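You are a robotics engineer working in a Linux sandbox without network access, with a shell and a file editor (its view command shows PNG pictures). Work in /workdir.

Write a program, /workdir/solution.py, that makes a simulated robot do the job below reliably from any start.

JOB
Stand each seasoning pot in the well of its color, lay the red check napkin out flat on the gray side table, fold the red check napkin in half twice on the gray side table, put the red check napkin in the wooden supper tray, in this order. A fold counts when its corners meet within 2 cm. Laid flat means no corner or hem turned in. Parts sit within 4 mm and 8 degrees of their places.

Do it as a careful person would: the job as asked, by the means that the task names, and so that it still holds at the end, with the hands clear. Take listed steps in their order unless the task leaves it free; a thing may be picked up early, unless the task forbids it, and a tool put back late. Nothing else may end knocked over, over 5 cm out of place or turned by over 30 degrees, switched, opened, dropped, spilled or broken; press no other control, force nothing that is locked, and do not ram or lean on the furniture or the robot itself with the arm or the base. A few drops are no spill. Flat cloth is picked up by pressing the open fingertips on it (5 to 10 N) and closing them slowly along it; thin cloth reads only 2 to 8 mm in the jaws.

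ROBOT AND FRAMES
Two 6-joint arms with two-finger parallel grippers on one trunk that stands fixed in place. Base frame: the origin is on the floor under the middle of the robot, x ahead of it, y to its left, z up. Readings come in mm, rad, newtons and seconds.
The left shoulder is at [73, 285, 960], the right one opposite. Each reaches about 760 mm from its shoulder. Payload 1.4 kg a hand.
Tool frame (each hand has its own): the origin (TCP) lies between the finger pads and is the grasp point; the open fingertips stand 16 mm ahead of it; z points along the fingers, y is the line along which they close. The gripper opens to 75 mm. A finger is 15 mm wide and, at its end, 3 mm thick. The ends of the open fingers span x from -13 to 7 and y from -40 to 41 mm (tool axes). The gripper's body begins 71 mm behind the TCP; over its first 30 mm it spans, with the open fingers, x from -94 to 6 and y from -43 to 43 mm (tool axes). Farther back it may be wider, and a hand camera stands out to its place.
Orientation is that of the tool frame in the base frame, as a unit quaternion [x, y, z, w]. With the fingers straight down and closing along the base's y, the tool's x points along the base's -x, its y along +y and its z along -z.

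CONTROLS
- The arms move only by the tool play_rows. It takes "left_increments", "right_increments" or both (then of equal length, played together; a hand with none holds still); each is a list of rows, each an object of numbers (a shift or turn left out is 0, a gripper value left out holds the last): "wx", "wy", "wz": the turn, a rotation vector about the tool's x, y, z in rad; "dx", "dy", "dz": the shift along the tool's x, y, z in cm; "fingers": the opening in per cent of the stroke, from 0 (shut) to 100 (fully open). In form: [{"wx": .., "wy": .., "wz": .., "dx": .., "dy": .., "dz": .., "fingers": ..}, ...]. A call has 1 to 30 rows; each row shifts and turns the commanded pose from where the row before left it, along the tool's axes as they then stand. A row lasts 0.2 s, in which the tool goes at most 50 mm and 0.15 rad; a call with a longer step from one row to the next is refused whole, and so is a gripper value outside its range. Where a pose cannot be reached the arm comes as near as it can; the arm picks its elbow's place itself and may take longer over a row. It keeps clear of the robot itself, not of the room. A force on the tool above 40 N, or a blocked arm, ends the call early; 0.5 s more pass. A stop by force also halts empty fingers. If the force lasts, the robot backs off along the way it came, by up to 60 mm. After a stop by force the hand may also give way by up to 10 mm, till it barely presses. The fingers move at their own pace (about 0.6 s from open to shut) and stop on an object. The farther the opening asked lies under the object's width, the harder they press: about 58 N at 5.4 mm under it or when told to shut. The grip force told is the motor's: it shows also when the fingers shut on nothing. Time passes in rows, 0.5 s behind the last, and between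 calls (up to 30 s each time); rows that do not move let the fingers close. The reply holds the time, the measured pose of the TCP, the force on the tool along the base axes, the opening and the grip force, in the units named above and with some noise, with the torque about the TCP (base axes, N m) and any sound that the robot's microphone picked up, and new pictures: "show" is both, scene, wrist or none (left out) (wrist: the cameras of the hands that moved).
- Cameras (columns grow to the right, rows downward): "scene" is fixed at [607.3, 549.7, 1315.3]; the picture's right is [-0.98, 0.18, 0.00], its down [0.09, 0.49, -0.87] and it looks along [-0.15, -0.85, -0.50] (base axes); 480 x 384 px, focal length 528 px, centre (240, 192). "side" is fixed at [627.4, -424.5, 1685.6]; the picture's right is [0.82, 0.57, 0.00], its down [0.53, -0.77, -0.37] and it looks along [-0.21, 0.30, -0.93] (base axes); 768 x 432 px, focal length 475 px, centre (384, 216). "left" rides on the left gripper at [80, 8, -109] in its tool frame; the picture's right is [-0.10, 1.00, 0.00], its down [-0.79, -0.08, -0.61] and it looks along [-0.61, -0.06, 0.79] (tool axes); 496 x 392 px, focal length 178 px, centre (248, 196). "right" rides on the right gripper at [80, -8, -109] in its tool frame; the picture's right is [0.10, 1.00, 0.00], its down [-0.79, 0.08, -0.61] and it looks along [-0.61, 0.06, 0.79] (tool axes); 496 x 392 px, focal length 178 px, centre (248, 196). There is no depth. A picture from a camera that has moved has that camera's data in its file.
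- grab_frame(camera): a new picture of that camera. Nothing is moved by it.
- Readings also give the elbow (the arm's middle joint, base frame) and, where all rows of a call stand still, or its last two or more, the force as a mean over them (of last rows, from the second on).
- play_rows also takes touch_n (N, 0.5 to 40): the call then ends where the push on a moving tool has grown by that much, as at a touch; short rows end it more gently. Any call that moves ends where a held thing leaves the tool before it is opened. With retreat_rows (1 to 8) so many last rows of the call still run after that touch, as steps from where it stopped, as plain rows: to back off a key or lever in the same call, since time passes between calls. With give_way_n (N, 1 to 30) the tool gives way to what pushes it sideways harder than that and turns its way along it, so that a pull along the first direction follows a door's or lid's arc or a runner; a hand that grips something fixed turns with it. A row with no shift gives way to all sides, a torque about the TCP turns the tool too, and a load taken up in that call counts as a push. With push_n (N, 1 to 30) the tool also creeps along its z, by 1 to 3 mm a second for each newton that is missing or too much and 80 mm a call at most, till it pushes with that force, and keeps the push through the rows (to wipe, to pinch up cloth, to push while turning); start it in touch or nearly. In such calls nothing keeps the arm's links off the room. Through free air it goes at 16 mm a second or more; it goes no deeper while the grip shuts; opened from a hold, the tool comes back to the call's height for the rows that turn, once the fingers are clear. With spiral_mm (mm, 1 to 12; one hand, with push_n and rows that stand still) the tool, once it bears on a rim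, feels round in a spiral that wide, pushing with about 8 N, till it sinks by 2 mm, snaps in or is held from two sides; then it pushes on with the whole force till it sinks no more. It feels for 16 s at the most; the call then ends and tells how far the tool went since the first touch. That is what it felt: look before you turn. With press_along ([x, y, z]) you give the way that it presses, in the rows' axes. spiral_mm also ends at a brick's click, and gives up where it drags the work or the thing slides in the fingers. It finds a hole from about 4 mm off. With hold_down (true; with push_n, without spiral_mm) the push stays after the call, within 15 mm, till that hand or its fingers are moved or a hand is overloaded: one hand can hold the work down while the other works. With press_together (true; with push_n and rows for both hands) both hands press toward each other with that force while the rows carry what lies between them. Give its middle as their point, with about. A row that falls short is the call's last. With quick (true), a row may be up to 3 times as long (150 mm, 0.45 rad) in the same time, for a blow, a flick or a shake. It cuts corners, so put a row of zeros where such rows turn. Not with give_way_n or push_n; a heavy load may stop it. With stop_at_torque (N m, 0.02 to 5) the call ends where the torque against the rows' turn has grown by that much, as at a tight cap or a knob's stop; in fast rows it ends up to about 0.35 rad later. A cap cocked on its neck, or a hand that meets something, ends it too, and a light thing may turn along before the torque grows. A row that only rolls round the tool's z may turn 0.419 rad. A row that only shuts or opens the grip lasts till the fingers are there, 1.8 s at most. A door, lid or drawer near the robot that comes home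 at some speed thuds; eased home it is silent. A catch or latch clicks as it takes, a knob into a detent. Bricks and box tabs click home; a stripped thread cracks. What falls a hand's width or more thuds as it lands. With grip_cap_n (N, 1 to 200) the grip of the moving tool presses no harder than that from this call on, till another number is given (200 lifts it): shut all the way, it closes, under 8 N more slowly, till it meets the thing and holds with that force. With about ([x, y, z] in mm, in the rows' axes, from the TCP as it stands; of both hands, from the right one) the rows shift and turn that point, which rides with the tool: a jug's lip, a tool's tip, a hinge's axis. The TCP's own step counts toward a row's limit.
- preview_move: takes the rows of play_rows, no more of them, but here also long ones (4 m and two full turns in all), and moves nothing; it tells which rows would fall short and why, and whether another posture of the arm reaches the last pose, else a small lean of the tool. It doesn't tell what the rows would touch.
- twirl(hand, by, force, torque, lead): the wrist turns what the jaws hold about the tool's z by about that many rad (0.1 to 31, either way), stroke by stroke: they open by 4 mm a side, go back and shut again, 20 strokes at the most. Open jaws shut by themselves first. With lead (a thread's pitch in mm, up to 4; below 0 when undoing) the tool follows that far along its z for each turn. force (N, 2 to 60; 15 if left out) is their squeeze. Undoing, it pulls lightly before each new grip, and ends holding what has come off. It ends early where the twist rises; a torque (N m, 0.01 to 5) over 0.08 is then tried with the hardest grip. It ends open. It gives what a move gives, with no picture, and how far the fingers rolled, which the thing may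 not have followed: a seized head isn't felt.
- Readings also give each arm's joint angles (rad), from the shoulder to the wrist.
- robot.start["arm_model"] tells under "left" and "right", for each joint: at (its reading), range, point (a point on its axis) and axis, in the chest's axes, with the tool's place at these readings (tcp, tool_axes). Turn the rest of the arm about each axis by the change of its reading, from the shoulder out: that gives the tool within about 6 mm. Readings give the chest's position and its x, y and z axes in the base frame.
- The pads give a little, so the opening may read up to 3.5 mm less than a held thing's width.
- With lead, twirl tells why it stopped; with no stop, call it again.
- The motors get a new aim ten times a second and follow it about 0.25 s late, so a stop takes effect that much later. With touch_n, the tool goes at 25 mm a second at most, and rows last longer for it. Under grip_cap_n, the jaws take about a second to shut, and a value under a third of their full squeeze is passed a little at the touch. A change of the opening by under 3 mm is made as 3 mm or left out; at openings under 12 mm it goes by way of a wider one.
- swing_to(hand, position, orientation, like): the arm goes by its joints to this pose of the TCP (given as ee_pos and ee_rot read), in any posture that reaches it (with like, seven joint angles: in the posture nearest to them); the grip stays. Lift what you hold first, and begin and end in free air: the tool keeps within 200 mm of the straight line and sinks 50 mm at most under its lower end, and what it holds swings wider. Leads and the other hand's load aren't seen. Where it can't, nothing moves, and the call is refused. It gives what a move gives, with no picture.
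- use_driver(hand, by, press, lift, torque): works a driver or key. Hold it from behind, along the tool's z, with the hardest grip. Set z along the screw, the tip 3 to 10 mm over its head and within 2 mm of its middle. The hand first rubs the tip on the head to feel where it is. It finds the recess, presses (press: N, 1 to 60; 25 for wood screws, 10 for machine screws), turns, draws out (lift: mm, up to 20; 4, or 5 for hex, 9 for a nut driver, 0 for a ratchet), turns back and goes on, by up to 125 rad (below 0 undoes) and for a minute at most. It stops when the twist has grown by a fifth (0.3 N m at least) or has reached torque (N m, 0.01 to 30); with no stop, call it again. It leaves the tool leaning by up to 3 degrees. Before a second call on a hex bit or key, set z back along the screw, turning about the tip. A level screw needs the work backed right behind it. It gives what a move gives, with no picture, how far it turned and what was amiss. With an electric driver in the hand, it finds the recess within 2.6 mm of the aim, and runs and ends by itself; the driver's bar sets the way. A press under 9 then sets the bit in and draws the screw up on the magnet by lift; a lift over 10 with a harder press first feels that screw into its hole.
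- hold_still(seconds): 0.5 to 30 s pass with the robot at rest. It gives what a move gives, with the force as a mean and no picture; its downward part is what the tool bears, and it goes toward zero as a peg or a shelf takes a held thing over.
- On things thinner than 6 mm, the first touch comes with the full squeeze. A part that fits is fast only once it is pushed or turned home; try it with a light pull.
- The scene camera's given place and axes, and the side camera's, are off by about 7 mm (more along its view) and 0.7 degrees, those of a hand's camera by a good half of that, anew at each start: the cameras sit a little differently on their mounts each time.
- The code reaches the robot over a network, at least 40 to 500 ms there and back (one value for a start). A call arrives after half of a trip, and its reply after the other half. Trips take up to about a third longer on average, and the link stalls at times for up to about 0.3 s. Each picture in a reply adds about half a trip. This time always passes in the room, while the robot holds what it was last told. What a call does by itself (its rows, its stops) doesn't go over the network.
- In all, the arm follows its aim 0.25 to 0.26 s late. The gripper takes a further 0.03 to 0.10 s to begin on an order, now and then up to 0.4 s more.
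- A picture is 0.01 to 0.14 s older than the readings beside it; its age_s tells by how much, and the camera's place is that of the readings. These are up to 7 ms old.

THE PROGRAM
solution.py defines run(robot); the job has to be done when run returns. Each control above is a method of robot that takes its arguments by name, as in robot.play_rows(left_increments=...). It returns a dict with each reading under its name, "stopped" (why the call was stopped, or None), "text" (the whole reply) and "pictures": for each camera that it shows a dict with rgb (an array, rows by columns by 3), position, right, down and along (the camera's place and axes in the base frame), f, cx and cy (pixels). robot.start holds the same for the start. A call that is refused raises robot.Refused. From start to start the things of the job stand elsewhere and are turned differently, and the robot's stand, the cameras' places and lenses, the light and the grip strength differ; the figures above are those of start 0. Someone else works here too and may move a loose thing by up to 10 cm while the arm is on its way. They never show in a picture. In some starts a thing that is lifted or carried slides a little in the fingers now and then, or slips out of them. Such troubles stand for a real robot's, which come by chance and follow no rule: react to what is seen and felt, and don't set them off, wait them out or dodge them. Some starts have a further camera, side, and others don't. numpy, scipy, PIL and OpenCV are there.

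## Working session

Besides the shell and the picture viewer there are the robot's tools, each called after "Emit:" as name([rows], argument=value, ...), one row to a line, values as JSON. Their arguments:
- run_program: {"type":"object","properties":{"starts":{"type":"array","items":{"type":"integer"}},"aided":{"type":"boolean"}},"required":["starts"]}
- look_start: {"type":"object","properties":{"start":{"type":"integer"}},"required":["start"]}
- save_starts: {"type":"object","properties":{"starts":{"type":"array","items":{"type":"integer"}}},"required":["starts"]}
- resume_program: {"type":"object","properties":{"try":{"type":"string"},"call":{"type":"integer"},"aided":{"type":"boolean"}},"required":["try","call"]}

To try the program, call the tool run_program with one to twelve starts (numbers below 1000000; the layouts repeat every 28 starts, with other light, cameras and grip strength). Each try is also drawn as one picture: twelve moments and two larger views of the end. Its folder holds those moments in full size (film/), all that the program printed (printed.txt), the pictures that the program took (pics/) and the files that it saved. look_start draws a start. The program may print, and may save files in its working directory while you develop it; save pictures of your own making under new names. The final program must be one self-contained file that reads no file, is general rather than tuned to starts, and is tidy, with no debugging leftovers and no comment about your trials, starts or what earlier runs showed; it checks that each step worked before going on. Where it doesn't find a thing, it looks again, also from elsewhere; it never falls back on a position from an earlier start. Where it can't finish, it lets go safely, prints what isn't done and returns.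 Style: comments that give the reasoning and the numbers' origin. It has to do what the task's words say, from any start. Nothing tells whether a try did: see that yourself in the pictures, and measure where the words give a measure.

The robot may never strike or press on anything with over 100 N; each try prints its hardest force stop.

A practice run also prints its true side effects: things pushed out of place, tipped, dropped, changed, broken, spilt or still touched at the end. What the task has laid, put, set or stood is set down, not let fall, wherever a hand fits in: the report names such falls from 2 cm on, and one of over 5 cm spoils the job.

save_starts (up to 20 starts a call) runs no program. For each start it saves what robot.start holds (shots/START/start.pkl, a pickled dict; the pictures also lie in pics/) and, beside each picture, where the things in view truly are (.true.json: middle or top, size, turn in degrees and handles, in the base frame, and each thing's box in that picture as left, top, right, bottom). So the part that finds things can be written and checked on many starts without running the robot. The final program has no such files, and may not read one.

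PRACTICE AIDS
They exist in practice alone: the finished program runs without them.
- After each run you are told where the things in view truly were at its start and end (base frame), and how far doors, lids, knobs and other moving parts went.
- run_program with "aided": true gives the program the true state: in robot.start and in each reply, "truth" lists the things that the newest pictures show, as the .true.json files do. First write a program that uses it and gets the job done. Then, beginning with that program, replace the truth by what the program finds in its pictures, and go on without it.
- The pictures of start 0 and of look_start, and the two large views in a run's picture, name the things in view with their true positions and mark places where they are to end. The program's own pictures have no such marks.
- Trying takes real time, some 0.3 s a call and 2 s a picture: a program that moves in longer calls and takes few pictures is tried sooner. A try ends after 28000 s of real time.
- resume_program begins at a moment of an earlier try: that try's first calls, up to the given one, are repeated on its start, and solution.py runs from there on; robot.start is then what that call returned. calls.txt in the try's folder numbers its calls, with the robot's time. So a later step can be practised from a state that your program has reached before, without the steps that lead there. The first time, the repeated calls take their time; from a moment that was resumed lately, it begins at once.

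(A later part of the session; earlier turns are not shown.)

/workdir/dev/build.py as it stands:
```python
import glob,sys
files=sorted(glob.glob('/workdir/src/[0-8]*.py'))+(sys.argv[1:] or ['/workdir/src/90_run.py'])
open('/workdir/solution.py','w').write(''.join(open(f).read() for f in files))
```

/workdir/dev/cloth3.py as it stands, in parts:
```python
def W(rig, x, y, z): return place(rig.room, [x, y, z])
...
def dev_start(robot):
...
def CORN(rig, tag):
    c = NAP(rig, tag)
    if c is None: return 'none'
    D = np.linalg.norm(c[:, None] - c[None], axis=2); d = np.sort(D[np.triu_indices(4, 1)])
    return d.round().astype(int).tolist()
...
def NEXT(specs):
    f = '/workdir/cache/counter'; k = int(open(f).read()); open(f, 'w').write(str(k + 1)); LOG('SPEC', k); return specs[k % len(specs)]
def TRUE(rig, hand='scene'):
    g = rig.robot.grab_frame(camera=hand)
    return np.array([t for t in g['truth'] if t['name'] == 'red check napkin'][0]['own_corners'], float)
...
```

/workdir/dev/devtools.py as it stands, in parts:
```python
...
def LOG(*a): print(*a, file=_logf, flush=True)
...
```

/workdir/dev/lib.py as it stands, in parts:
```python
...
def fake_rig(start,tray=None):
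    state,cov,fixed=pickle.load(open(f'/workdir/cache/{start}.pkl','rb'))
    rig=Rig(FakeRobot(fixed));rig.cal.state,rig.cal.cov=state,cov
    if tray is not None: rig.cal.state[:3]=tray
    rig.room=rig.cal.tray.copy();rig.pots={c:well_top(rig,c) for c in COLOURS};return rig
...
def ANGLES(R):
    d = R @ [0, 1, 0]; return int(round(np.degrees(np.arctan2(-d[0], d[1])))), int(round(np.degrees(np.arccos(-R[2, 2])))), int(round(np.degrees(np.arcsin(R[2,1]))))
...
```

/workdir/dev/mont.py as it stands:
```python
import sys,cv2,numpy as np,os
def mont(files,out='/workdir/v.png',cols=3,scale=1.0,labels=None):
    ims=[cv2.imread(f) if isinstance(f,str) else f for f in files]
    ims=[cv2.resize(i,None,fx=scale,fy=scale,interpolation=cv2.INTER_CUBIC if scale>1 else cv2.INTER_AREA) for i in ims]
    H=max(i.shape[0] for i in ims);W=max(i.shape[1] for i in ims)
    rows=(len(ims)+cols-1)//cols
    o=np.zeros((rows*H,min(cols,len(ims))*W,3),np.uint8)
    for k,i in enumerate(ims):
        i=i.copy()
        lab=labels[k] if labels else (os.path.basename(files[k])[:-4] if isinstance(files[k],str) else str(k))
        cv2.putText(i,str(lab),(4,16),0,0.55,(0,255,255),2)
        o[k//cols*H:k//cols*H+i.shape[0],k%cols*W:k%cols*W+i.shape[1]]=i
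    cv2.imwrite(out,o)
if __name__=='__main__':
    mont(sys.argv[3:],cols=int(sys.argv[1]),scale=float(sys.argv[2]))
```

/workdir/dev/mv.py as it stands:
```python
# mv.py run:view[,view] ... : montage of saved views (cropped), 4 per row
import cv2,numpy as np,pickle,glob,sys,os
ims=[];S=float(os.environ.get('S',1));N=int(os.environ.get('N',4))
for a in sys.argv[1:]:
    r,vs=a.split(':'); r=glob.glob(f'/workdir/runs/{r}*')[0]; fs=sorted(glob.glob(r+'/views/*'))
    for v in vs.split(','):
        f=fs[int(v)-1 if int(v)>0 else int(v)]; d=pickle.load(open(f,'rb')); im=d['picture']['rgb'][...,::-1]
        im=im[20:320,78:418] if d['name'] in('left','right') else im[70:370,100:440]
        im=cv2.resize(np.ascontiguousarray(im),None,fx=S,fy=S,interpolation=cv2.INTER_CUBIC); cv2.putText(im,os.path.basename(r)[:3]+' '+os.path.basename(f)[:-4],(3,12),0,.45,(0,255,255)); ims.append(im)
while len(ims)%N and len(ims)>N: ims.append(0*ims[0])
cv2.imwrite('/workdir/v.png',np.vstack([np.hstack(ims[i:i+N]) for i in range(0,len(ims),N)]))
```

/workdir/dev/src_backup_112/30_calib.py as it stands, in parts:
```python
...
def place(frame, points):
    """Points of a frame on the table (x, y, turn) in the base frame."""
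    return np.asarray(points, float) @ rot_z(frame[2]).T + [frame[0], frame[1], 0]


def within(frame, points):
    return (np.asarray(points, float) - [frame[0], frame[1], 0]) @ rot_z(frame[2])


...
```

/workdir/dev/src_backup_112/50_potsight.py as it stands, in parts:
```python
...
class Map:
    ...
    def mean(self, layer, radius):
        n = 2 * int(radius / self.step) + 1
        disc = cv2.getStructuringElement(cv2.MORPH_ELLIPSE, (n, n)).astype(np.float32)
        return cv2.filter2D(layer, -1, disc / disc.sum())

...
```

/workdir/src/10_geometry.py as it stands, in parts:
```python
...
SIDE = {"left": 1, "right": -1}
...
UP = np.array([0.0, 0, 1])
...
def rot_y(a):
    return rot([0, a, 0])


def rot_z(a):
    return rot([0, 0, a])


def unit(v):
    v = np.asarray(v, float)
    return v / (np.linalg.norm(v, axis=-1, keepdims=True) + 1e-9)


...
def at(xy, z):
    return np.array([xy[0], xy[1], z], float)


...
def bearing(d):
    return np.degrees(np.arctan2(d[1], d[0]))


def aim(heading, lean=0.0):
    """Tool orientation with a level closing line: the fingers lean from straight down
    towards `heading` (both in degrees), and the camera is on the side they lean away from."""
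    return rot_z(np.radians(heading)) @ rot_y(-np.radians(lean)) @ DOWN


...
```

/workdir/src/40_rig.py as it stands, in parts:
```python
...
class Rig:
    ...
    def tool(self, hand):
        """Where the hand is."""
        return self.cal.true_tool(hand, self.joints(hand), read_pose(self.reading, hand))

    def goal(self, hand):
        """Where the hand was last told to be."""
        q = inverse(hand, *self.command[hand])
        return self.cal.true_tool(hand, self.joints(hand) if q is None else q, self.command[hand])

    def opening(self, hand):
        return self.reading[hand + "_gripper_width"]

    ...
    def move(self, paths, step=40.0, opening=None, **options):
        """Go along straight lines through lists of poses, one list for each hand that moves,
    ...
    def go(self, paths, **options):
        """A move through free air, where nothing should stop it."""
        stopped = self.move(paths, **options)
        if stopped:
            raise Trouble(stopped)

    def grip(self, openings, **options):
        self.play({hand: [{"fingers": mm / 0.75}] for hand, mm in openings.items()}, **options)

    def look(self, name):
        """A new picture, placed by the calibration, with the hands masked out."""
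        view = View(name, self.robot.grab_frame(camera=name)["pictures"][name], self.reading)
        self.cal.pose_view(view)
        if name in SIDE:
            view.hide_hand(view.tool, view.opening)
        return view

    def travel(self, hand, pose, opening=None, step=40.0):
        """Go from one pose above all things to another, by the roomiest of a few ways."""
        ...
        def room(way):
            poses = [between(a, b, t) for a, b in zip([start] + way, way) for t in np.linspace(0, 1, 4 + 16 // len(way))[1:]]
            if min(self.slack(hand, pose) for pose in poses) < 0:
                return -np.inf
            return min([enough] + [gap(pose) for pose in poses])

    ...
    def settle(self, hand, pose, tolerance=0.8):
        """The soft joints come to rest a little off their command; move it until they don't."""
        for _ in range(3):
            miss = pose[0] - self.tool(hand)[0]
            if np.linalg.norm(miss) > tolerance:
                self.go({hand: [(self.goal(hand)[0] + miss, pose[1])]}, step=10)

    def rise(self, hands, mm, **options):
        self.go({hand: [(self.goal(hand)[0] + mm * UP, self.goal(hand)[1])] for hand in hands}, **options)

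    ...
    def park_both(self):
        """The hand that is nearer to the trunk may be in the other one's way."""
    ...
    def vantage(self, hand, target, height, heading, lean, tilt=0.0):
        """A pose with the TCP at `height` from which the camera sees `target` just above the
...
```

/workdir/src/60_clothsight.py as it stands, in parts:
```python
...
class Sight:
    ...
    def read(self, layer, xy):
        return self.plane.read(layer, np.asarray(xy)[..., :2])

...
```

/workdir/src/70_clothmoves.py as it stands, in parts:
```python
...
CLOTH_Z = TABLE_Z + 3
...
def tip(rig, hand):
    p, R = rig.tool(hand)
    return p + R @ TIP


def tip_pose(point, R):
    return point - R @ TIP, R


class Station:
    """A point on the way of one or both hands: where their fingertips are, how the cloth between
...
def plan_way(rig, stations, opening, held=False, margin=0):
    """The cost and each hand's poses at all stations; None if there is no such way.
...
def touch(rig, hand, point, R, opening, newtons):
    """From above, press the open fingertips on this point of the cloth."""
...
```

View /workdir/v.png

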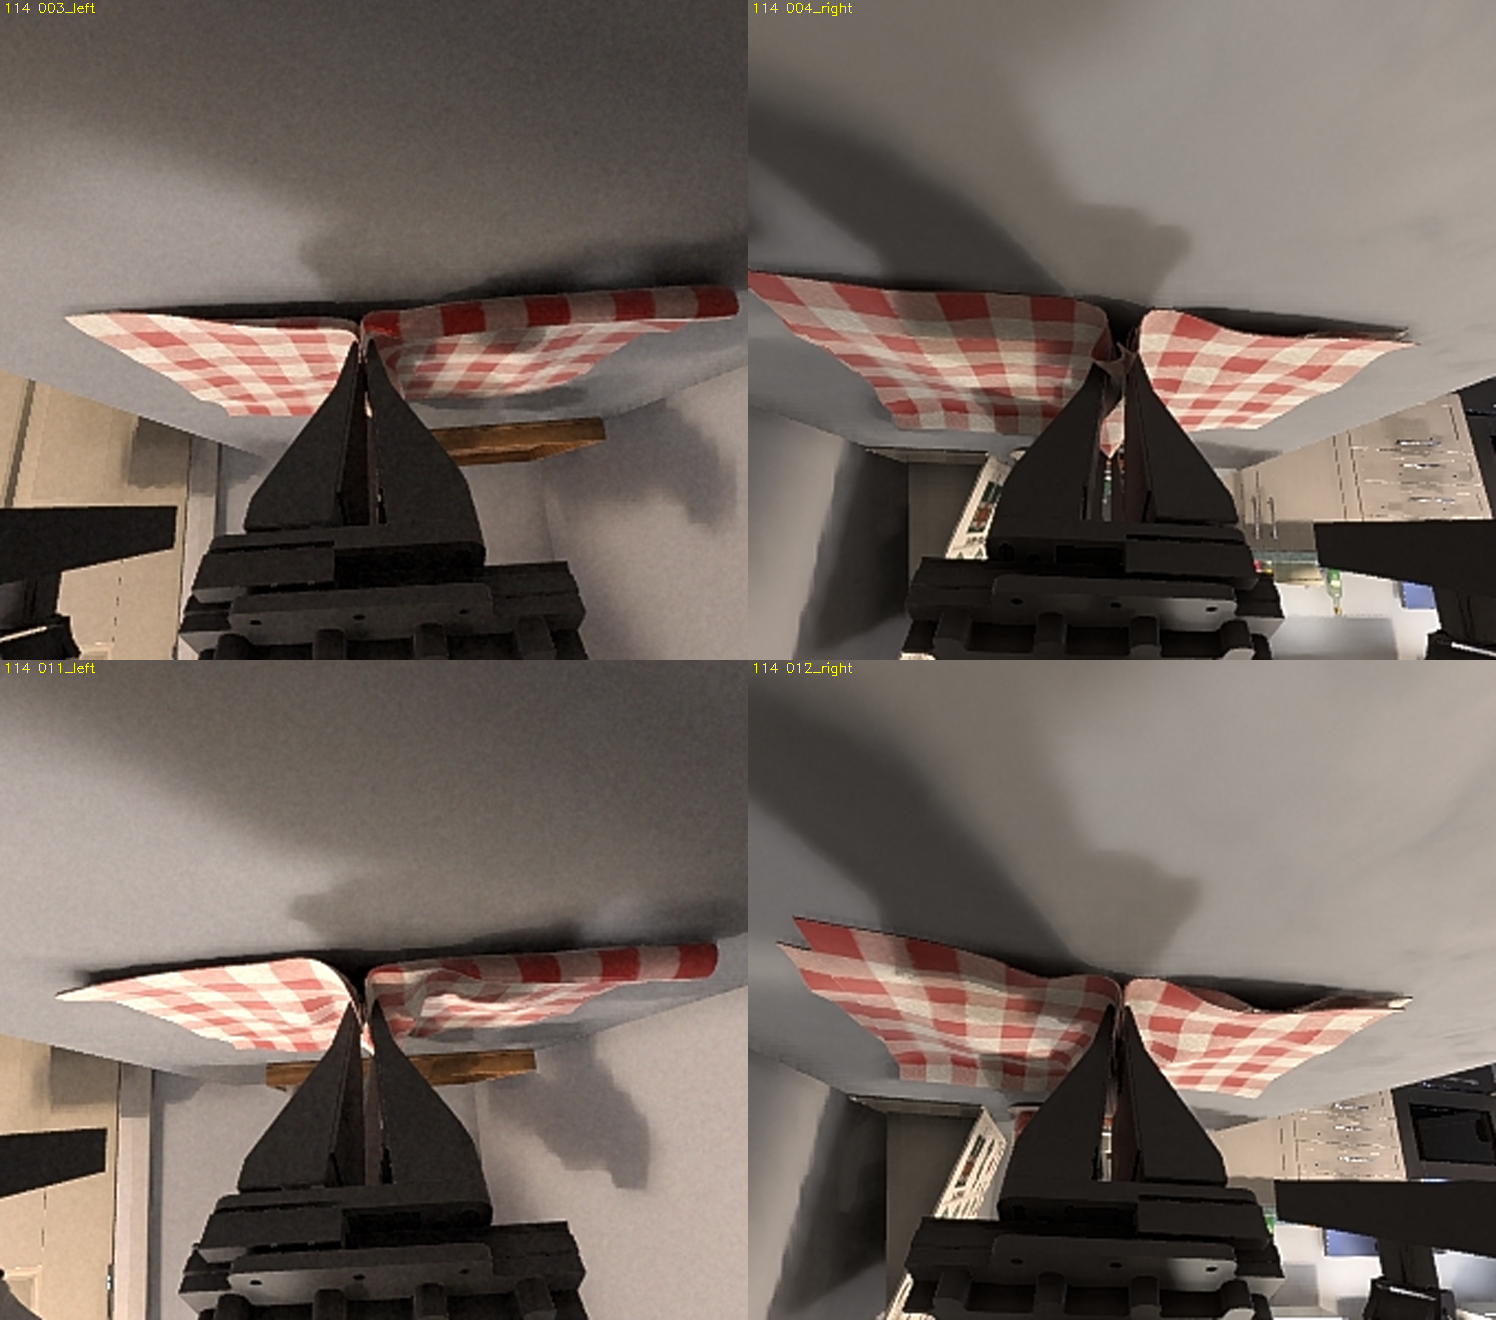

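```bash
cd /workdir; grep -lE "overhang|scoop|by its faces" dev/*.py; cat src/10_geometry.py; sed -n 60,90p dev/lib.py
```

```text
import re

import cv2
import numpy as np
from scipy.spatial.transform import Rotation

# ---------------------------------------------------------------- dimensions
# All lengths are in mm. The sizes of the things were measured once, in pictures of them.
TABLE_Z = 740.0
TRAY_HALF = np.array([144.0, 114.0])   # outside; the wells are at the -x end
TRAY_RIM_Z, TRAY_FLOOR_Z, RING_Z = 764.0, 745.0, 762.0
BAY, BAY_HALF = np.array([27.0, 0, TRAY_FLOOR_Z]), np.array([109.0, 106.0])   # the compartment beside the wells
RING_RADIUS = 24.5
WELLS = np.array([[-111.2, (k - 1.5) * 54.33, RING_Z] for k in range(4)])
POT_RADIUS, POT_HEIGHT = 17.0, 57.0
# The tray stands in a corner of the room. In its frame: the wall behind it (x), the wall to its
# right (y), and the front, right side and top of boxes round other people's things and their leaning
# card on the table's left.
WALLS = (164.0, -170.0)
NEIGHBOURS = ((-250, 513, 750), (-45, 522, 810), (-135, 598, 830), (-135, 690, 905), (50, 535, 1100))

# The arms, from robot.start["arm_model"]; its third joint is fixed and is left out.
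SIDE = {"left": 1, "right": -1}
JOINT_MIN = np.array([-2.58, -1.535, 0.45, -1.535, 0.035, -2.059])   # 0.45: elbow nearly straight
JOINT_MAX = np.array([2.58, 2.059, 3.054, 1.535, 3.106, 2.059])
UPPER_ARM, FOREARM, WRIST_LINK = 264.0, np.array([245.0, 0, 60]), 74.0
WRIST_TO_TCP = np.array([-44.0, 0, -166.3])
DOWN = np.diag([-1.0, 1, -1])          # fingers straight down, closing along y
UP = np.array([0.0, 0, 1])
OTHER = {"left": "right", "right": "left"}
TRUNK_X, TRUNK_Z = 150.0, 1030.0       # a hand behind and below these meets the robot's trunk


class Trouble(Exception):
    """A step cannot be done as planned."""


# ------------------------------------------------------------------ geometry
def rot(v):
    return cv2.Rodrigues(np.asarray(v, float))[0]


def rotvec(R):
    return Rotation.from_matrix(R).as_rotvec()


def rot_x(a):
    return rot([a, 0, 0])


def rot_y(a):
    return rot([0, a, 0])


def rot_z(a):
    return rot([0, 0, a])


def unit(v):
    v = np.asarray(v, float)
    return v / (np.linalg.norm(v, axis=-1, keepdims=True) + 1e-9)


def ramp(x, zero, one):
    return np.clip((x - zero) / (one - zero), 0, 1)


def at(xy, z):
    return np.array([xy[0], xy[1], z], float)


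def wrap(degrees):
    return (degrees + 180) % 360 - 180


def towards(degrees):
    return np.array([np.cos(np.radians(degrees)), np.sin(np.radians(degrees)), 0])


def bearing(d):
    return np.degrees(np.arctan2(d[1], d[0]))


def aim(heading, lean=0.0):
    """Tool orientation with a level closing line: the fingers lean from straight down
    towards `heading` (both in degrees), and the camera is on the side they lean away from."""
    return rot_z(np.radians(heading)) @ rot_y(-np.radians(lean)) @ DOWN


def arm_base(hand):
    return np.array([60.0, 300.0 * SIDE[hand], 960.0])


def outward(hand, point):
    return unit(at(point - arm_base(hand), 0))


def forward(hand, q):
    """TCP position and orientation, and the places of shoulder, elbow and the two wrist joints."""
    s = -SIDE[hand]
    R = rot_z(s * q[0])
    joints = [arm_base(hand) + 20 * R[:, 0]]
    for turn, link in ((q[1], UPPER_ARM * UP), (q[2] - np.pi / 2, FOREARM),
                       (q[3] - np.pi / 2, -WRIST_LINK * UP)):
        R = R @ rot_y(turn)
        joints.append(joints[-1] + R @ link)
    R = R @ rot_x(-s * (q[4] - np.pi / 2)) @ rot_z(-s * q[5])
    return joints[-1] + R @ WRIST_TO_TCP, R @ DOWN, np.array(joints)


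def posture(hand, p, R):
    """Joint angles of the elbow-up posture, which are NaN where the arm is too short, and the
    places of the elbow and the two wrist joints. Here and below, poses may be stacked."""
    s = -SIDE[hand]
    M = R @ DOWN
    palm = p - M @ WRIST_TO_TCP
    x, y, z = np.moveaxis(palm - arm_base(hand), -1, 0)
    out = unit(np.stack([x, y, 0 * x], -1))
    along, across = (np.einsum("...i,...ij->j...", axis, M) for axis in (out, np.cross(UP, out)))
    pitch = np.arctan2(along[2], M[..., 2, 2])
    r, z = np.hypot(x, y) - 20 + WRIST_LINK * np.sin(pitch), z + WRIST_LINK * np.cos(pitch)
    a, b, c = UPPER_ARM, np.linalg.norm(FOREARM), np.hypot(r, z)
    shoulder = np.arctan2(r, z) - np.arccos(np.clip((a * a + c * c - b * b) / (2 * a * c), -1, 1))
    elbow = np.arccos(np.clip((c * c - a * a - b * b) / (2 * a * b), -1, 1)) + np.arctan2(FOREARM[2], FOREARM[0])
    q = np.stack([s * np.arctan2(y, x), shoulder, elbow, pitch - shoulder - elbow + np.pi,
                  np.pi / 2 + s * np.arcsin(np.clip(across[2], -1, 1)), -s * np.arctan2(across[0], across[1])], -1)

    def link(length, angle):
        return length * (np.sin(angle)[..., None] * out + np.cos(angle)[..., None] * UP)

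    places = arm_base(hand) + 20 * out + link(UPPER_ARM, shoulder), palm + link(WRIST_LINK, pitch), palm
    return np.where(((50 < c) & (c < a + b))[..., None], q, np.nan), places


def inverse(hand, p, R):
    q = posture(hand, p, R)[0]
    return None if np.isnan(q[0]) else q


HOME_JOINTS = inverse("right", np.array([290.0, -285, 980]), DOWN)


def between(a, b, t):
    """The pose at fraction t of the straight way from pose a to pose b."""
    return a[0] + t * (b[0] - a[0]), a[1] @ rot(t * rotvec(a[1].T @ b[1]))


def finger_hull(sign, opening):
    """Corners of one wedge-shaped finger in the tool frame."""
    half = opening / 2
    return np.array([[7, half, 16], [7, half + 3, 16], [-13, half, 16], [-13, half + 3, 16],
                     [7, half, -65], [7, half + 29, -58], [-94, half, -71],
                     [-94, half + 7, -71]]) * [1, sign, 1]


HAND_BODY = np.array([[x, y, z] for x, z in ((-94, -68), (8, -68), (0, -130)) for y in (-56, 56)], float)


FINGER_POINTS = 32


def carried(pose, points):
    """Points of the tool frame in the base frame."""
    return pose[0][..., None, :] + points @ np.swapaxes(pose[1], -1, -2)


def hand_points(hand, pose, opening):
    """Points that outline the fingers (the first FINGER_POINTS their ends), the body, the camera and the wrist."""
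    hulls = np.array([finger_hull(1, opening), finger_hull(-1, opening)])
    fingers = (hulls[:, :4] + np.linspace(0, 1, 9)[:, None, None, None] * (hulls[:, 4:] - hulls[:, :4])).reshape(-1, 3)
    rail = [[-96, y, -54] for y in (-45, -15, 15, 45)]
    camera = [[x, y + 8 * SIDE[hand], z] for x, z in ((70, -85), (108, -110), (85, -150)) for y in (-25, 0, 25)]
    # A motor stands out from the wrist by 95 mm, away from the shoulder.
    palm = pose[0] - pose[1] @ DOWN @ WRIST_TO_TCP
    out = unit((palm - arm_base(hand)) * [1, 1, 0])
    motor = [palm + x * out + y * np.cross(UP, out) for x, y in ((95, -30), (95, 30), (0, -45), (0, 45))]
    return np.concatenate([carried(pose, np.vstack([fingers, HAND_BODY, rail, camera])), np.stack(motor, -2)], -2)


def arm_balls(hand, pose):
    """Balls (rows of x, y, z, radius) that enclose the fingers, the hand's body, its camera, the wrist
    and the forearm, with the margin that the robot itself keeps between its arms."""
    elbow, wrist, palm = posture(hand, *pose)[1]
    parts = np.array([[-3, 0, 0, 24], [-22, 0, -32, 44], [-66, 24, -78, 46], [-66, -24, -78, 46], [-20, 24, -85, 46],
                      [-20, -24, -85, 46], [-44, 0, -150, 58], [82, 8 * SIDE[hand], -115, 46]], float)
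    motor = palm + 62 * unit((palm - arm_base(hand)) * [1, 1, 0])
    links = np.stack([motor] + [wrist + t * (elbow - wrist) for t in (0, 0.25, 0.5, 0.75, 1)], -2)
    centres = np.concatenate([carried(pose, parts[:, :3]), links], -2)
    return np.concatenate([centres, 0 * centres[..., :1] + np.r_[parts[:, 3], [46] * 6][:, None]], -1)


def gap_between(a, b):
    """The least gap between two sets of balls; leading axes are broadcast."""
    a, b = a[..., :, None, :], b[..., None, :, :]
    return (np.linalg.norm(a[..., :3] - b[..., :3], axis=-1) - a[..., 3] - b[..., 3]).min((-1, -2))
            q=inverse(h,p,R)
            s.r.update({h+'_ee_pos':p,h+'_ee_rot':Rotation.from_matrix(R).as_quat()})
            if q is not None: s.r[h+'_joint angles']=np.insert(q,2,0)
        return s.r
    def preview_move(s,**k):
        assert all(len(r)<=30 for r in k.values());json.dumps(k);return {'text':'every row is in reach'}
    def grab_frame(s,camera):
        p,R=read_pose(s.r,camera if camera in SIDE else 'right');g=-SIDE.get(camera,-1)
        A=R@np.array([[.1*g,1,0],[-.79,.08*g,-.61],[-.61,.06*g,.79]]).T
        pic=dict(rgb=np.full((392,496,3),120,np.uint8),position=p+R@[80,-8*g,-109],right=A[:,0],down=A[:,1],along=A[:,2],f=178,cx=248,cy=196)
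        if s.S is not None and camera in SIDE:
            v=View(camera,pic,s.r);s.rig.cal.pose_view(v)
            im=s.S.read(s.S.rgb,v.on_plane(np.stack(np.meshgrid(np.arange(496)+.5,np.arange(392)+.5),-1),742));pic['rgb']=np.where(im>0,im,120).clip(0,255).astype(np.uint8)
        return {'pictures':{camera:pic}}
def kin_rig(start,S=None):
    rig=fake_rig(start,None if S is None else S.tray);rig.robot=KinRobot(rig.fixed,S);rig.robot.rig=rig;return rig
def ANGLES(R):
    d = R @ [0, 1, 0]; return int(round(np.degrees(np.arctan2(-d[0], d[1])))), int(round(np.degrees(np.arccos(-R[2, 2])))), int(round(np.degrees(np.arcsin(R[2,1]))))
def DEBUG_LOOK(*a): pass
def DEBUG_HOVER(*a): pass
def DEBUG_SYM(*a): pass
def hangs_even(rig): return True
```

```bash
cd /workdir; cat > dev/t55.py <<'E'
from lib import *
LAY=[(480,-330),(530,-330),(530,-380),(530,-430),(530,-480),(580,-330),(580,-380),(580,-480)]
def fr(tilt): return rot_y(np.radians(tilt))@rot_z(np.pi/2)
for tx,ty in LAY:
    rig=fake_rig(108,np.array([tx,ty,0.]))
    print('layout',tx,ty)
    for name,hands,w in (('right',['right'],0),('left',['left'],0),('both108',SIDE,108),('both236',SIDE,236)):
        out=[]
        for tilt in (-45,-35,-25):
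            best=None
            for y in (290,320,350,380) if w<200 else (313,335,352):
                st=lambda x,z,t,c=6:Station({h:place(rig.room,[x,y+SIDE[h]*w/2,CLOTH_Z+z]) for h in hands},fr(t),c)
                p=plan_way(rig,[st(-262,0,tilt,20),st(-250,50,tilt),st(-240,140,-10,2),st(-160,80,20),st(-85,8,35)],60)
                if p and (best is None or p[0]<best[0]): best=(p[0],y,[[ANGLES(p[1][k][h][1]) for k in (0,-1)] for h in hands])
            out.append(best and (round(best[0]),)+best[1:])
        print('  ',name,out[0],'|',out[1] and out[1][:2],'|',out[2] and out[2][:2])
E
cd dev; time python3 t55.py
```

```text
layout 480 -330
   right (46, 290, [[(88, 19, -1), (87, 23, 20)]]) | (32, 320) | (18, 290)
   left (46, 350, [[(-88, 19, 1), (-87, 23, -20)]]) | (32, 290) | (18, 350)
   both108 None | (72, 290) | (45, 290)
   both236 (92, 313, [[(-88, 19, 1), (-89, 20, -20)], [(88, 19, -1), (87, 23, 20)]]) | (73, 352) | (39, 313)
layout 530 -330
   right (18, 290, [[(94, 42, -21), (82, 32, 22)]]) | (10, 290) | (8, 320)
   left (18, 320, [[(-94, 42, 21), (-82, 32, -22)]]) | (10, 350) | (8, 320)
   both108 (47, 290, [[(-94, 42, 21), (-96, 46, -23)], [(94, 42, -21), (96, 46, 23)]]) | (41, 290) | (26, 290)
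   both236 (43, 352, [[(-92, 15, 15), (-89, 20, -20)], [(90, 36, -19), (85, 27, 21)]]) | (18, 335) | (17, 335)
layout 530 -380
   right (18, 350, [[(94, 42, -21), (82, 32, 22)]]) | (9, 290) | (8, 290)
   left (19, 320, [[(-94, 42, 21), (-81, 38, -22)]]) | (11, 320) | (9, 320)
   both108 (51, 290, [[(-94, 42, 21), (-96, 46, -23)], [(94, 42, -21), (96, 46, 23)]]) | (43, 290) | (29, 290)
   both236 (44, 313, [[(-90, 36, 19), (-88, 6, -5)], [(92, 15, -15), (85, 27, 21)]]) | (22, 352) | (19, 335)
layout 530 -430
   right (19, 380, [[(94, 42, -21), (82, 32, 22)]]) | (8, 290) | (8, 290)
   left (20, 380, [[(-94, 42, 21), (-81, 38, -22)]]) | (12, 380) | (10, 380)
   both108 (52, 350, [[(-94, 42, 21), (-81, 38, -22)], [(94, 42, -21), (96, 46, 23)]]) | (44, 290) | (31, 350)
   both236 (44, 335, [[(-94, 42, 21), (-88, 6, -5)], [(92, 15, -15), (85, 27, 21)]]) | (24, 352) | (19, 352)
layout 530 -480
   right (20, 380, [[(90, 36, -19), (85, 27, 21)]]) | (8, 350) | (8, 320)
   left (21, 320, [[(-94, 42, 21), (-83, 46, -14)]]) | (14, 320) | (12, 320)
   both108 (52, 320, [[(-94, 42, 21), (-79, 44, -24)], [(97, 48, -24), (81, 38, 22)]]) | (43, 350) | (32, 320)
   both236 (45, 352, [[(-94, 42, 21), (-84, 11, -6)], [(92, 15, -15), (85, 27, 21)]]) | (28, 352) | (19, 352)
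layout 580 -330
   right (12, 290, [[(91, 30, -30), (90, 33, 9)]]) | (8, 290) | (6, 290)
   left (12, 380, [[(-91, 30, 30), (-81, 38, -22)]]) | (8, 380) | (6, 380)
   both108 (44, 350, [[(-98, 38, 31), (-79, 44, -24)], [(97, 48, -24), (79, 44, 24)]]) | (29, 350) | (22, 350)
   both236 (25, 335, [[(-91, 30, 30), (-88, 6, -5)], [(96, 34, -31), (93, 26, 7)]]) | (17, 352) | (13, 335)
layout 580 -380
   right (11, 290, [[(91, 30, -30), (81, 38, 22)]]) | (7, 290) | (6, 290)
   left (12, 350, [[(-91, 30, 30), (-90, 33, -9)]]) | (8, 350) | (6, 350)
   both108 (43, 350, [[(-98, 38, 31), (-79, 44, -24)], [(97, 48, -24), (79, 44, 24)]]) | (33, 350) | (24, 350)
   both236 (25, 335, [[(-94, 32, 30), (-84, 11, -6)], [(94, 32, -30), (93, 26, 7)]]) | (19, 352) | (13, 352)
layout 580 -480
   right (11, 380, [[(91, 30, -30), (81, 38, 22)]]) | (7, 380) | (5, 380)
   left (14, 380, [[(-91, 30, 30), (-83, 46, -14)]]) | (10, 380) | (9, 380)
   both108 (44, 350, [[(-98, 38, 31), (-83, 46, -14)], [(97, 48, -24), (79, 44, 24)]]) | (35, 350) | (26, 350)
   both236 (36, 352, [[(-91, 30, 30), (-87, 10, 10)], [(94, 32, -30), (93, 26, 7)]]) | (26, 313) | (21, 352)
real	0m49.377s
user	1m21.566s
sys	0m6.631s
```

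```bash
cd /workdir; cat > dev/e52.py <<'E'
CAL_RUN = None
def RM(rig, v): return rot_z(rig.room[2]) @ v
def C4(rig, cam='scene'):
    c = within(rig.room, TRUE(rig, cam) + [3, 0, 0]); return c
def run(robot):
    rig = dev_start(robot); rig.park_both(); sp = NEXT(eval(open('/workdir/cache/specs').read())); h = 'right'
    def R(tilt, lean=sp['lean']): return RM(rig, rot_y(np.radians(tilt)) @ aim(90, lean))
    c = C4(rig); N, F = np.argsort(c[:, 0])[:2], np.argsort(c[:, 0])[2:]; LOG('C', c.round().tolist())
    def ends(cam='scene'):
        c = C4(rig, cam); near, far = c[N].mean(0), c[F].mean(0); LOG('   ends', (c[N] - [0, 0, 740]).round().tolist(), (c[F] - [0, 0, 740]).round().tolist(), 'tip', within(rig.room, tip(rig, h)) - [0, 0, 740], 'w', rig.opening(h)); return near, far
    near, far = ends(); d = unit(at(far - near, 0)); n = np.cross(UP, d)
    # drag
    p0 = place(rig.room, at(near + 95 * d + 72 * n, CLOTH_Z)); R0 = rot_z(np.radians(bearing(d))) @ R(0, 12)
    y = sp['y']; p1 = W(rig, -250 - sp['D'] + 95, y, CLOTH_Z)
    rig.travel(h, tip_pose(p0 + 70 * UP, R0), opening=73); touch(rig, h, p0, R0, 73, 4)
    off = tip(rig, h) - p0; rig.move({h: [tip_pose(tip(rig, h) + 15 * UP, R0)]}, step=10)
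    rig.move({h: [tip_pose(p0 - 4 * UP, R0), tip_pose(p1 - 4 * UP, R(0, 12))]}, step=6); rig.rise([h], 50, step=15)
    near, far = ends(); mid = near + [0, 72, 0]
    def pose(x, z, tilt, opening):   # the outer fingertip's middle at x, z
        Q = R(tilt); return W(rig, x, mid[1], 740 + z) - Q @ [-3, opening / 2, 16], Q
    t = sp['tilt']; x0 = near[0] - sp['gap'] + sp['s'] * np.tan(np.radians(-t))
    rig.travel(h, pose(x0 - 8, 45, t, 73), opening=73); rig.look(h)
    rig.go({h: [pose(x0 - 8, 10, t, 73), pose(x0 - 4, -sp['s'], t, 73)]}, step=10); rig.settle(h, pose(x0, -sp['s'], t, 73), 1); rig.look(h); ends(h)
    g = rig.goal(h)[0] - pose(x0, -sp['s'], t, 73)[0]
    def P(*a): p, Q = pose(*a); return p + g, Q
    x1 = x0 + sp['gap'] + sp['push']
    rig.move({h: [P(x1, -sp['s'], t, 73)]}, step=5); rig.look(h); ends(h)
    rig.move({h: [P(x1 + sp['on'], sp['up'], t, 73)]}, step=5); rig.look(h); ends(h)
    for o in (45, 25, 12, 0):
        rig.move({h: [P(x1 + sp['on'], sp['up'], t, o)]}, step=5, opening=o); rig.grip({h: o})
        if o in (25, 0): rig.look(h); ends(h)
    for x, z, tt in ((-255, 60, t), (-245, 110, t / 2), (-230, 135, 0)):
        rig.move({h: [pose(x, z, tt, 0)]}, step=12); near, far = ends()
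    rig.look(h); rig.look('scene')
    for back, z, tt in ((95, 100, 15), (60, 60, 28), (32, 28, 35), (sp['short'], 8, 35)):
        mid[1] = far[1] + 72
        rig.move({h: [pose(far[0] - back, z, tt, 0)]}, step=10); near, far = ends()
        if z in (60, 8): rig.look(h)
    rig.look('scene')
    rig.grip({h: 14}); rig.look(h); ends(h); p, Q = rig.tool(h); rig.move({h: [(p - 30 * Q[:, 2] + RM(rig, [15, 0, 0]), Q)]}, step=8); rig.rise([h], 60); rig.look(h); ends()
    rig.travel(h, rig.vantage(h, W(rig, -110, y, 740), 880, 5, 0), opening=75); rig.look(h)
    print(sp, CORN(rig, 'done'))
E
echo "[dict(lean=8,y=330,D=25,tilt=-25,gap=5,s=14,push=5,on=8,up=7,short=16)]" > cache/specs; echo 0 > cache/counter
python3 dev/build.py dev/devtools.py dev/cloth3.py dev/e52.py
```

```text
(no output)
```

Emit:
resume_program(try="083_start108", call=370, aided=true)

```text
start 108: the program crashed; ended at 648 s after 49 calls; force stops 0; side effects: check napkin is still touched; picture: runs/115_start108/film.png
truly, at the start (base frame, mm): white seasoning pot middle [388.0, -359.0, 768.0], turned -174.0 degrees; black seasoning pot middle [417.0, -159.0, 768.0], turned 23.0 degrees; red seasoning pot middle [397.0, -442.0, 768.0], turned -106.0 degrees; green seasoning pot middle [351.0, -240.0, 768.0], turned 18.0 degrees; red check napkin middle [528.0, 26.0, 759.0], its own corners [[471.0, 19.0, 745.0], [530.0, -49.0, 741.0], [580.0, -23.0, 745.0], [505.0, 168.0, 742.0]], 23% lying open; gray side table top [535.0, 115.0, 740.0], turned -90.0 degrees; wooden supper tray top [607.0, -330.0, 745.0], turned -90.0 degrees; wooden supper tray middle [580.0, -330.0, 752.0], turned -90.0 degrees; piston ring middle [470.0, 220.0, 744.0], turned -90.0 degrees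; hand wheel middle [397.0, 335.0, 747.0], turned -90.0 degrees; roll of ground lamb middle [560.0, 217.0, 777.0], turned -90.0 degrees; piston middle [475.0, 305.0, 757.0], turned -90.0 degrees; small ceramic coaster middle [560.0, 217.0, 743.0], turned 0.0 degrees; stuffer barrel middle [560.0, 299.0, 782.0], turned -90.0 degrees; stuffing nozzle middle [400.0, 432.0, 750.0], turned 0.0 degrees
truly, at the end (base frame, mm): white seasoning pot middle [469.0, -249.0, 774.0], turned 171.0 degrees; black seasoning pot middle [469.0, -302.0, 774.0], turned 23.0 degrees; red seasoning pot middle [470.0, -356.0, 774.0], turned -31.0 degrees; green seasoning pot middle [470.0, -411.0, 774.0], turned 18.0 degrees; red check napkin middle [449.0, -12.0, 769.0], its own corners [[426.0, -95.0, 839.0], [551.0, -71.0, 741.0], [553.0, -77.0, 741.0], [468.0, -65.0, 843.0]], 29% lying open; gray side table top [535.0, 115.0, 740.0], turned -90.0 degrees; wooden supper tray top [607.0, -330.0, 745.0], turned -90.0 degrees; piston ring middle [470.0, 220.0, 744.0], turned -90.0 degrees; roll of ground lamb middle [560.0, 217.0, 777.0], turned -90.0 degrees; small ceramic coaster middle [560.0, 217.0, 743.0], turned 0.0 degrees; hand wheel middle [397.0, 335.0, 747.0], turned -90.0 degrees; stuffing nozzle middle [400.0, 432.0, 750.0], turned 0.0 degrees; wooden supper tray middle [580.0, -330.0, 752.0], turned -90.0 degrees; piston middle [475.0, 305.0, 757.0], turned -90.0 degrees; stuffer barrel middle [560.0, 299.0, 782.0], turned -90.0 degrees; spindle middle [405.0, 540.0, 784.0], turned 0.0 degrees
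Traceback (most recent call last):
  File "solution.py", line 2158, in run
    rig.move({h: [pose(far[0] - back, z, tt, 0)]}, step=10); near, far = ends()
    ~~~~~~~~^^^^^^^^^^^^^^^^^^^^^^^^^^^^^^^^^^^^^^^^^^^^^^^
  File "solution.py", line 634, in move
    rows[hand] = increments([self.command[hand]] + [self.told(hand, pose) for pose in fine])
                                                    ~~~~~~~~~^^^^^^^^^^^^
  File "solution.py", line 605, in told
    raise Trouble(f"the {hand} hand does not reach {pose[0].round()}")
<run_path>.Trouble: the right hand does not reach [463. -21. 837.]
```

```bash
cd /workdir; cut -c1-200 runs/115_start108/log.txt; S=1.1 N=4 python3 dev/mv.py 115:1,2,3,4,5,6,7,8
```

```text
CLOTH
SPEC 0
C [[-214.0, 260.0, 741.0], [67.0, 264.0, 741.0], [71.0, 258.0, 741.0], [-217.0, 257.0, 745.0]]
   ends [[-217.0, 257.0, 5.0], [-214.0, 260.0, 1.0]] [[67.0, 264.0, 1.0], [71.0, 258.0, 1.0]] tip [-374.6   11.1  243.8] w 75.0
   pressed right [-121.2  331.4] (90, 12) [ 0.7 -0.1  2.6] tilts [-0.2] [-0.03, 0.11, -0.02]
   ends [[-267.0, 258.0, 6.0], [-263.0, 259.0, 0.0]] [[23.0, 266.0, 1.0], [27.0, 261.0, 1.0]] tip [-178.8  328.7   48.8] w 72.0
   ends [[-267.0, 258.0, 5.0], [-263.0, 259.0, 0.0]] [[23.0, 266.0, 1.0], [27.0, 261.0, 1.0]] tip [-230.4  321.     0. ] w 72.0
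   ends [[-265.0, 258.0, 2.0], [-262.0, 260.0, 0.0]] [[23.0, 266.0, 1.0], [27.0, 261.0, 1.0]] tip [-224.4  321.2   -2.1] w 72.2
   ends [[-265.0, 258.0, 7.0], [-261.0, 259.0, 0.0]] [[23.0, 266.0, 1.0], [27.0, 261.0, 1.0]] tip [-222.8  319.    11.9] w 72.4
   ends [[-265.0, 258.0, 7.0], [-261.0, 259.0, 0.0]] [[23.0, 266.0, 1.0], [27.0, 261.0, 1.0]] tip [-245.3  318.1    3. ] w 25.0
   ends [[-275.0, 264.0, 17.0], [-270.0, 260.0, 6.0]] [[16.0, 265.0, 1.0], [19.0, 260.0, 1.0]] tip [-254.2  317.1    2.3] w 6.7
   ends [[-271.0, 264.0, 75.0], [-274.0, 264.0, 54.0]] [[-0.0, 263.0, 1.0], [3.0, 257.0, 1.0]] tip [-255.9  320.5   58.4] w 2.2
   ends [[-260.0, 267.0, 130.0], [-262.0, 265.0, 112.0]] [[-23.0, 259.0, 1.0], [-21.0, 253.0, 1.0]] tip [-245.4  320.9  109.8] w 2.2
   ends [[-227.0, 265.0, 161.0], [-243.0, 264.0, 141.0]] [[-29.0, 259.0, 1.0], [-27.0, 253.0, 1.0]] tip [-230.6  321.4  135. ] w 2.2
   ends [[-112.0, 266.0, 103.0], [-153.0, 236.0, 99.0]] [[-29.0, 259.0, 1.0], [-27.0, 253.0, 1.0]] tip [-157.5  294.3   97. ] w 2.2
```

View /workdir/v.png

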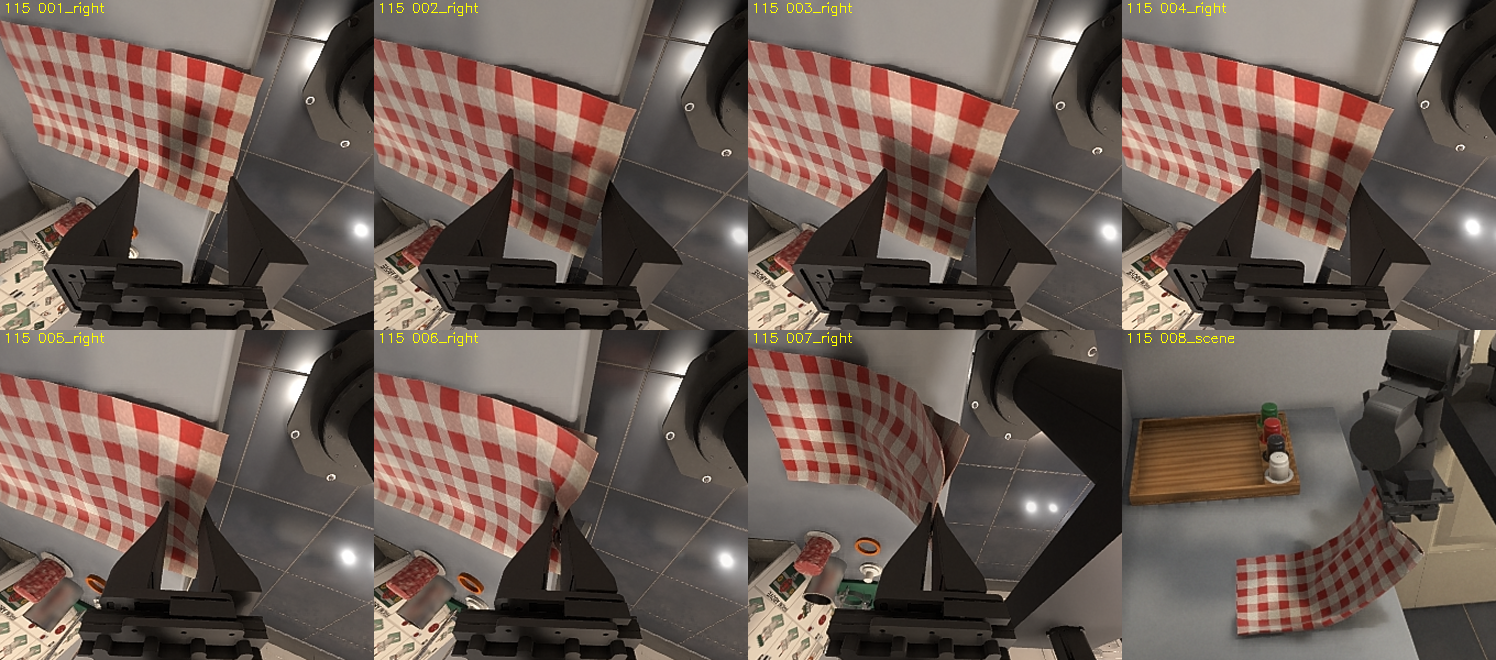

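```bash
cd /workdir; cat > dev/t55.py <<'E'
from lib import *
LAY=[(480,-330),(530,-330),(530,-380),(530,-480),(580,-330),(580,-480)]
def fr(tilt): return rot_y(np.radians(tilt))@rot_z(np.pi/2)
for tx,ty in LAY:
    rig=fake_rig(108,np.array([tx,ty,0.]))
    print('layout',tx,ty)
    for name,hands,w in (('right',['right'],0),('both108',SIDE,108),('both120',SIDE,120),('both250',SIDE,250)):
        out=[]
        for tilt in (-30,-22,-15,-10):
            best=None
            for y in (300,340,380) if w<200 else (313,352):
                st=lambda x,z,t,c=6,**k:Station({h:place(rig.room,[x,y+SIDE[h]*w/2,740+z]) for h in hands},fr(t),c,**k)
                t=np.radians(-tilt)
                p=plan_way(rig,[st(-262+36*np.cos(t),-13+36*np.sin(t),tilt,300),st(-252,6,tilt,300),st(-260,100,tilt/2,2),st(-260,190,0,2),st(-225,140,0,2),st(-150,80,20,2),st(-105,35,30),st(-100,10,35)],40)
                if p and (best is None or p[0]<best[0]): best=(p[0],y,[[ANGLES(p[1][k][h][1]) for k in (0,-1)] for h in hands])
            if best and best[0]<110: print('  ',name,tilt,round(best[0]),*best[1:]); break
        else: print('  ',name,None, best)
E
cd dev; time python3 t55.py; grep -n "TRUNK" ../dev/*.py | head
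```

```text
layout 480 -330
   right -15 53 340 [[(90, 31, -15), (90, 48, 35)]]
   both108 None (np.float64(119.0581082464376), 300, [[(-90, 37, 10), (-81, 38, -22)], [(90, 37, -10), (90, 48, 35)]])
   both120 None (np.float64(119.22849439446796), 300, [[(-90, 37, 10), (-90, 44, -35)], [(90, 30, -10), (96, 46, 23)]])
   both250 None (np.float64(110.1837272347704), 352, [[(-90, 16, 10), (-89, 20, -20)], [(90, 30, -10), (90, 44, 35)]])
layout 530 -330
   right -30 11 340 [[(90, 40, -30), (82, 32, 22)]]
   both108 -30 40 340 [[(-90, 40, 30), (-81, 38, -22)], [(90, 51, -30), (96, 46, 23)]]
   both120 -30 42 340 [[(-90, 40, 30), (-82, 32, -22)], [(90, 46, -30), (96, 46, 23)]]
   both250 -30 73 352 [[(-90, 30, 30), (-89, 20, -20)], [(90, 36, -30), (85, 27, 21)]]
layout 530 -380
   right -30 11 380 [[(90, 40, -30), (82, 32, 22)]]
   both108 -30 45 380 [[(-90, 40, 30), (-82, 32, -22)], [(90, 51, -30), (83, 46, 14)]]
   both120 -30 40 340 [[(-90, 46, 30), (-81, 38, -22)], [(90, 40, -30), (98, 39, 21)]]
   both250 -30 75 352 [[(-90, 36, 30), (-89, 20, -20)], [(90, 30, -30), (87, 23, 20)]]
layout 530 -480
   right -30 13 380 [[(90, 36, -30), (85, 27, 21)]]
   both108 -22 43 300 [[(-90, 35, 22), (-79, 44, -24)], [(90, 48, -22), (98, 39, 21)]]
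   both120 -22 38 300 [[(-90, 35, 22), (-79, 44, -24)], [(90, 48, -22), (98, 39, 21)]]
   both250 -30 77 352 [[(-90, 40, 30), (-84, 11, -6)], [(90, 30, -30), (87, 23, 20)]]
layout 580 -330
   right -30 8 300 [[(90, 32, -30), (81, 38, 22)]]
   both108 -30 34 340 [[(-90, 40, 30), (-82, 32, -22)], [(90, 51, -30), (83, 46, 14)]]
   both120 -30 28 340 [[(-90, 40, 30), (-81, 38, -22)], [(90, 46, -30), (81, 38, 22)]]
   both250 -30 14 313 [[(-90, 32, 30), (-82, 32, -22)], [(90, 32, -30), (82, 32, 22)]]
layout 580 -480
   right -30 6 340 [[(90, 32, -30), (82, 32, 22)]]
   both108 -30 40 340 [[(-90, 40, 30), (-87, 39, -11)], [(90, 51, -30), (81, 38, 22)]]
   both120 -30 36 340 [[(-90, 40, 30), (-87, 39, -11)], [(90, 51, -30), (81, 38, 22)]]
   both250 -30 26 352 [[(-90, 32, 30), (-80, 18, -6)], [(90, 30, -30), (85, 27, 21)]]
real	0m30.739s
user	0m43.564s
sys	0m4.696s
```

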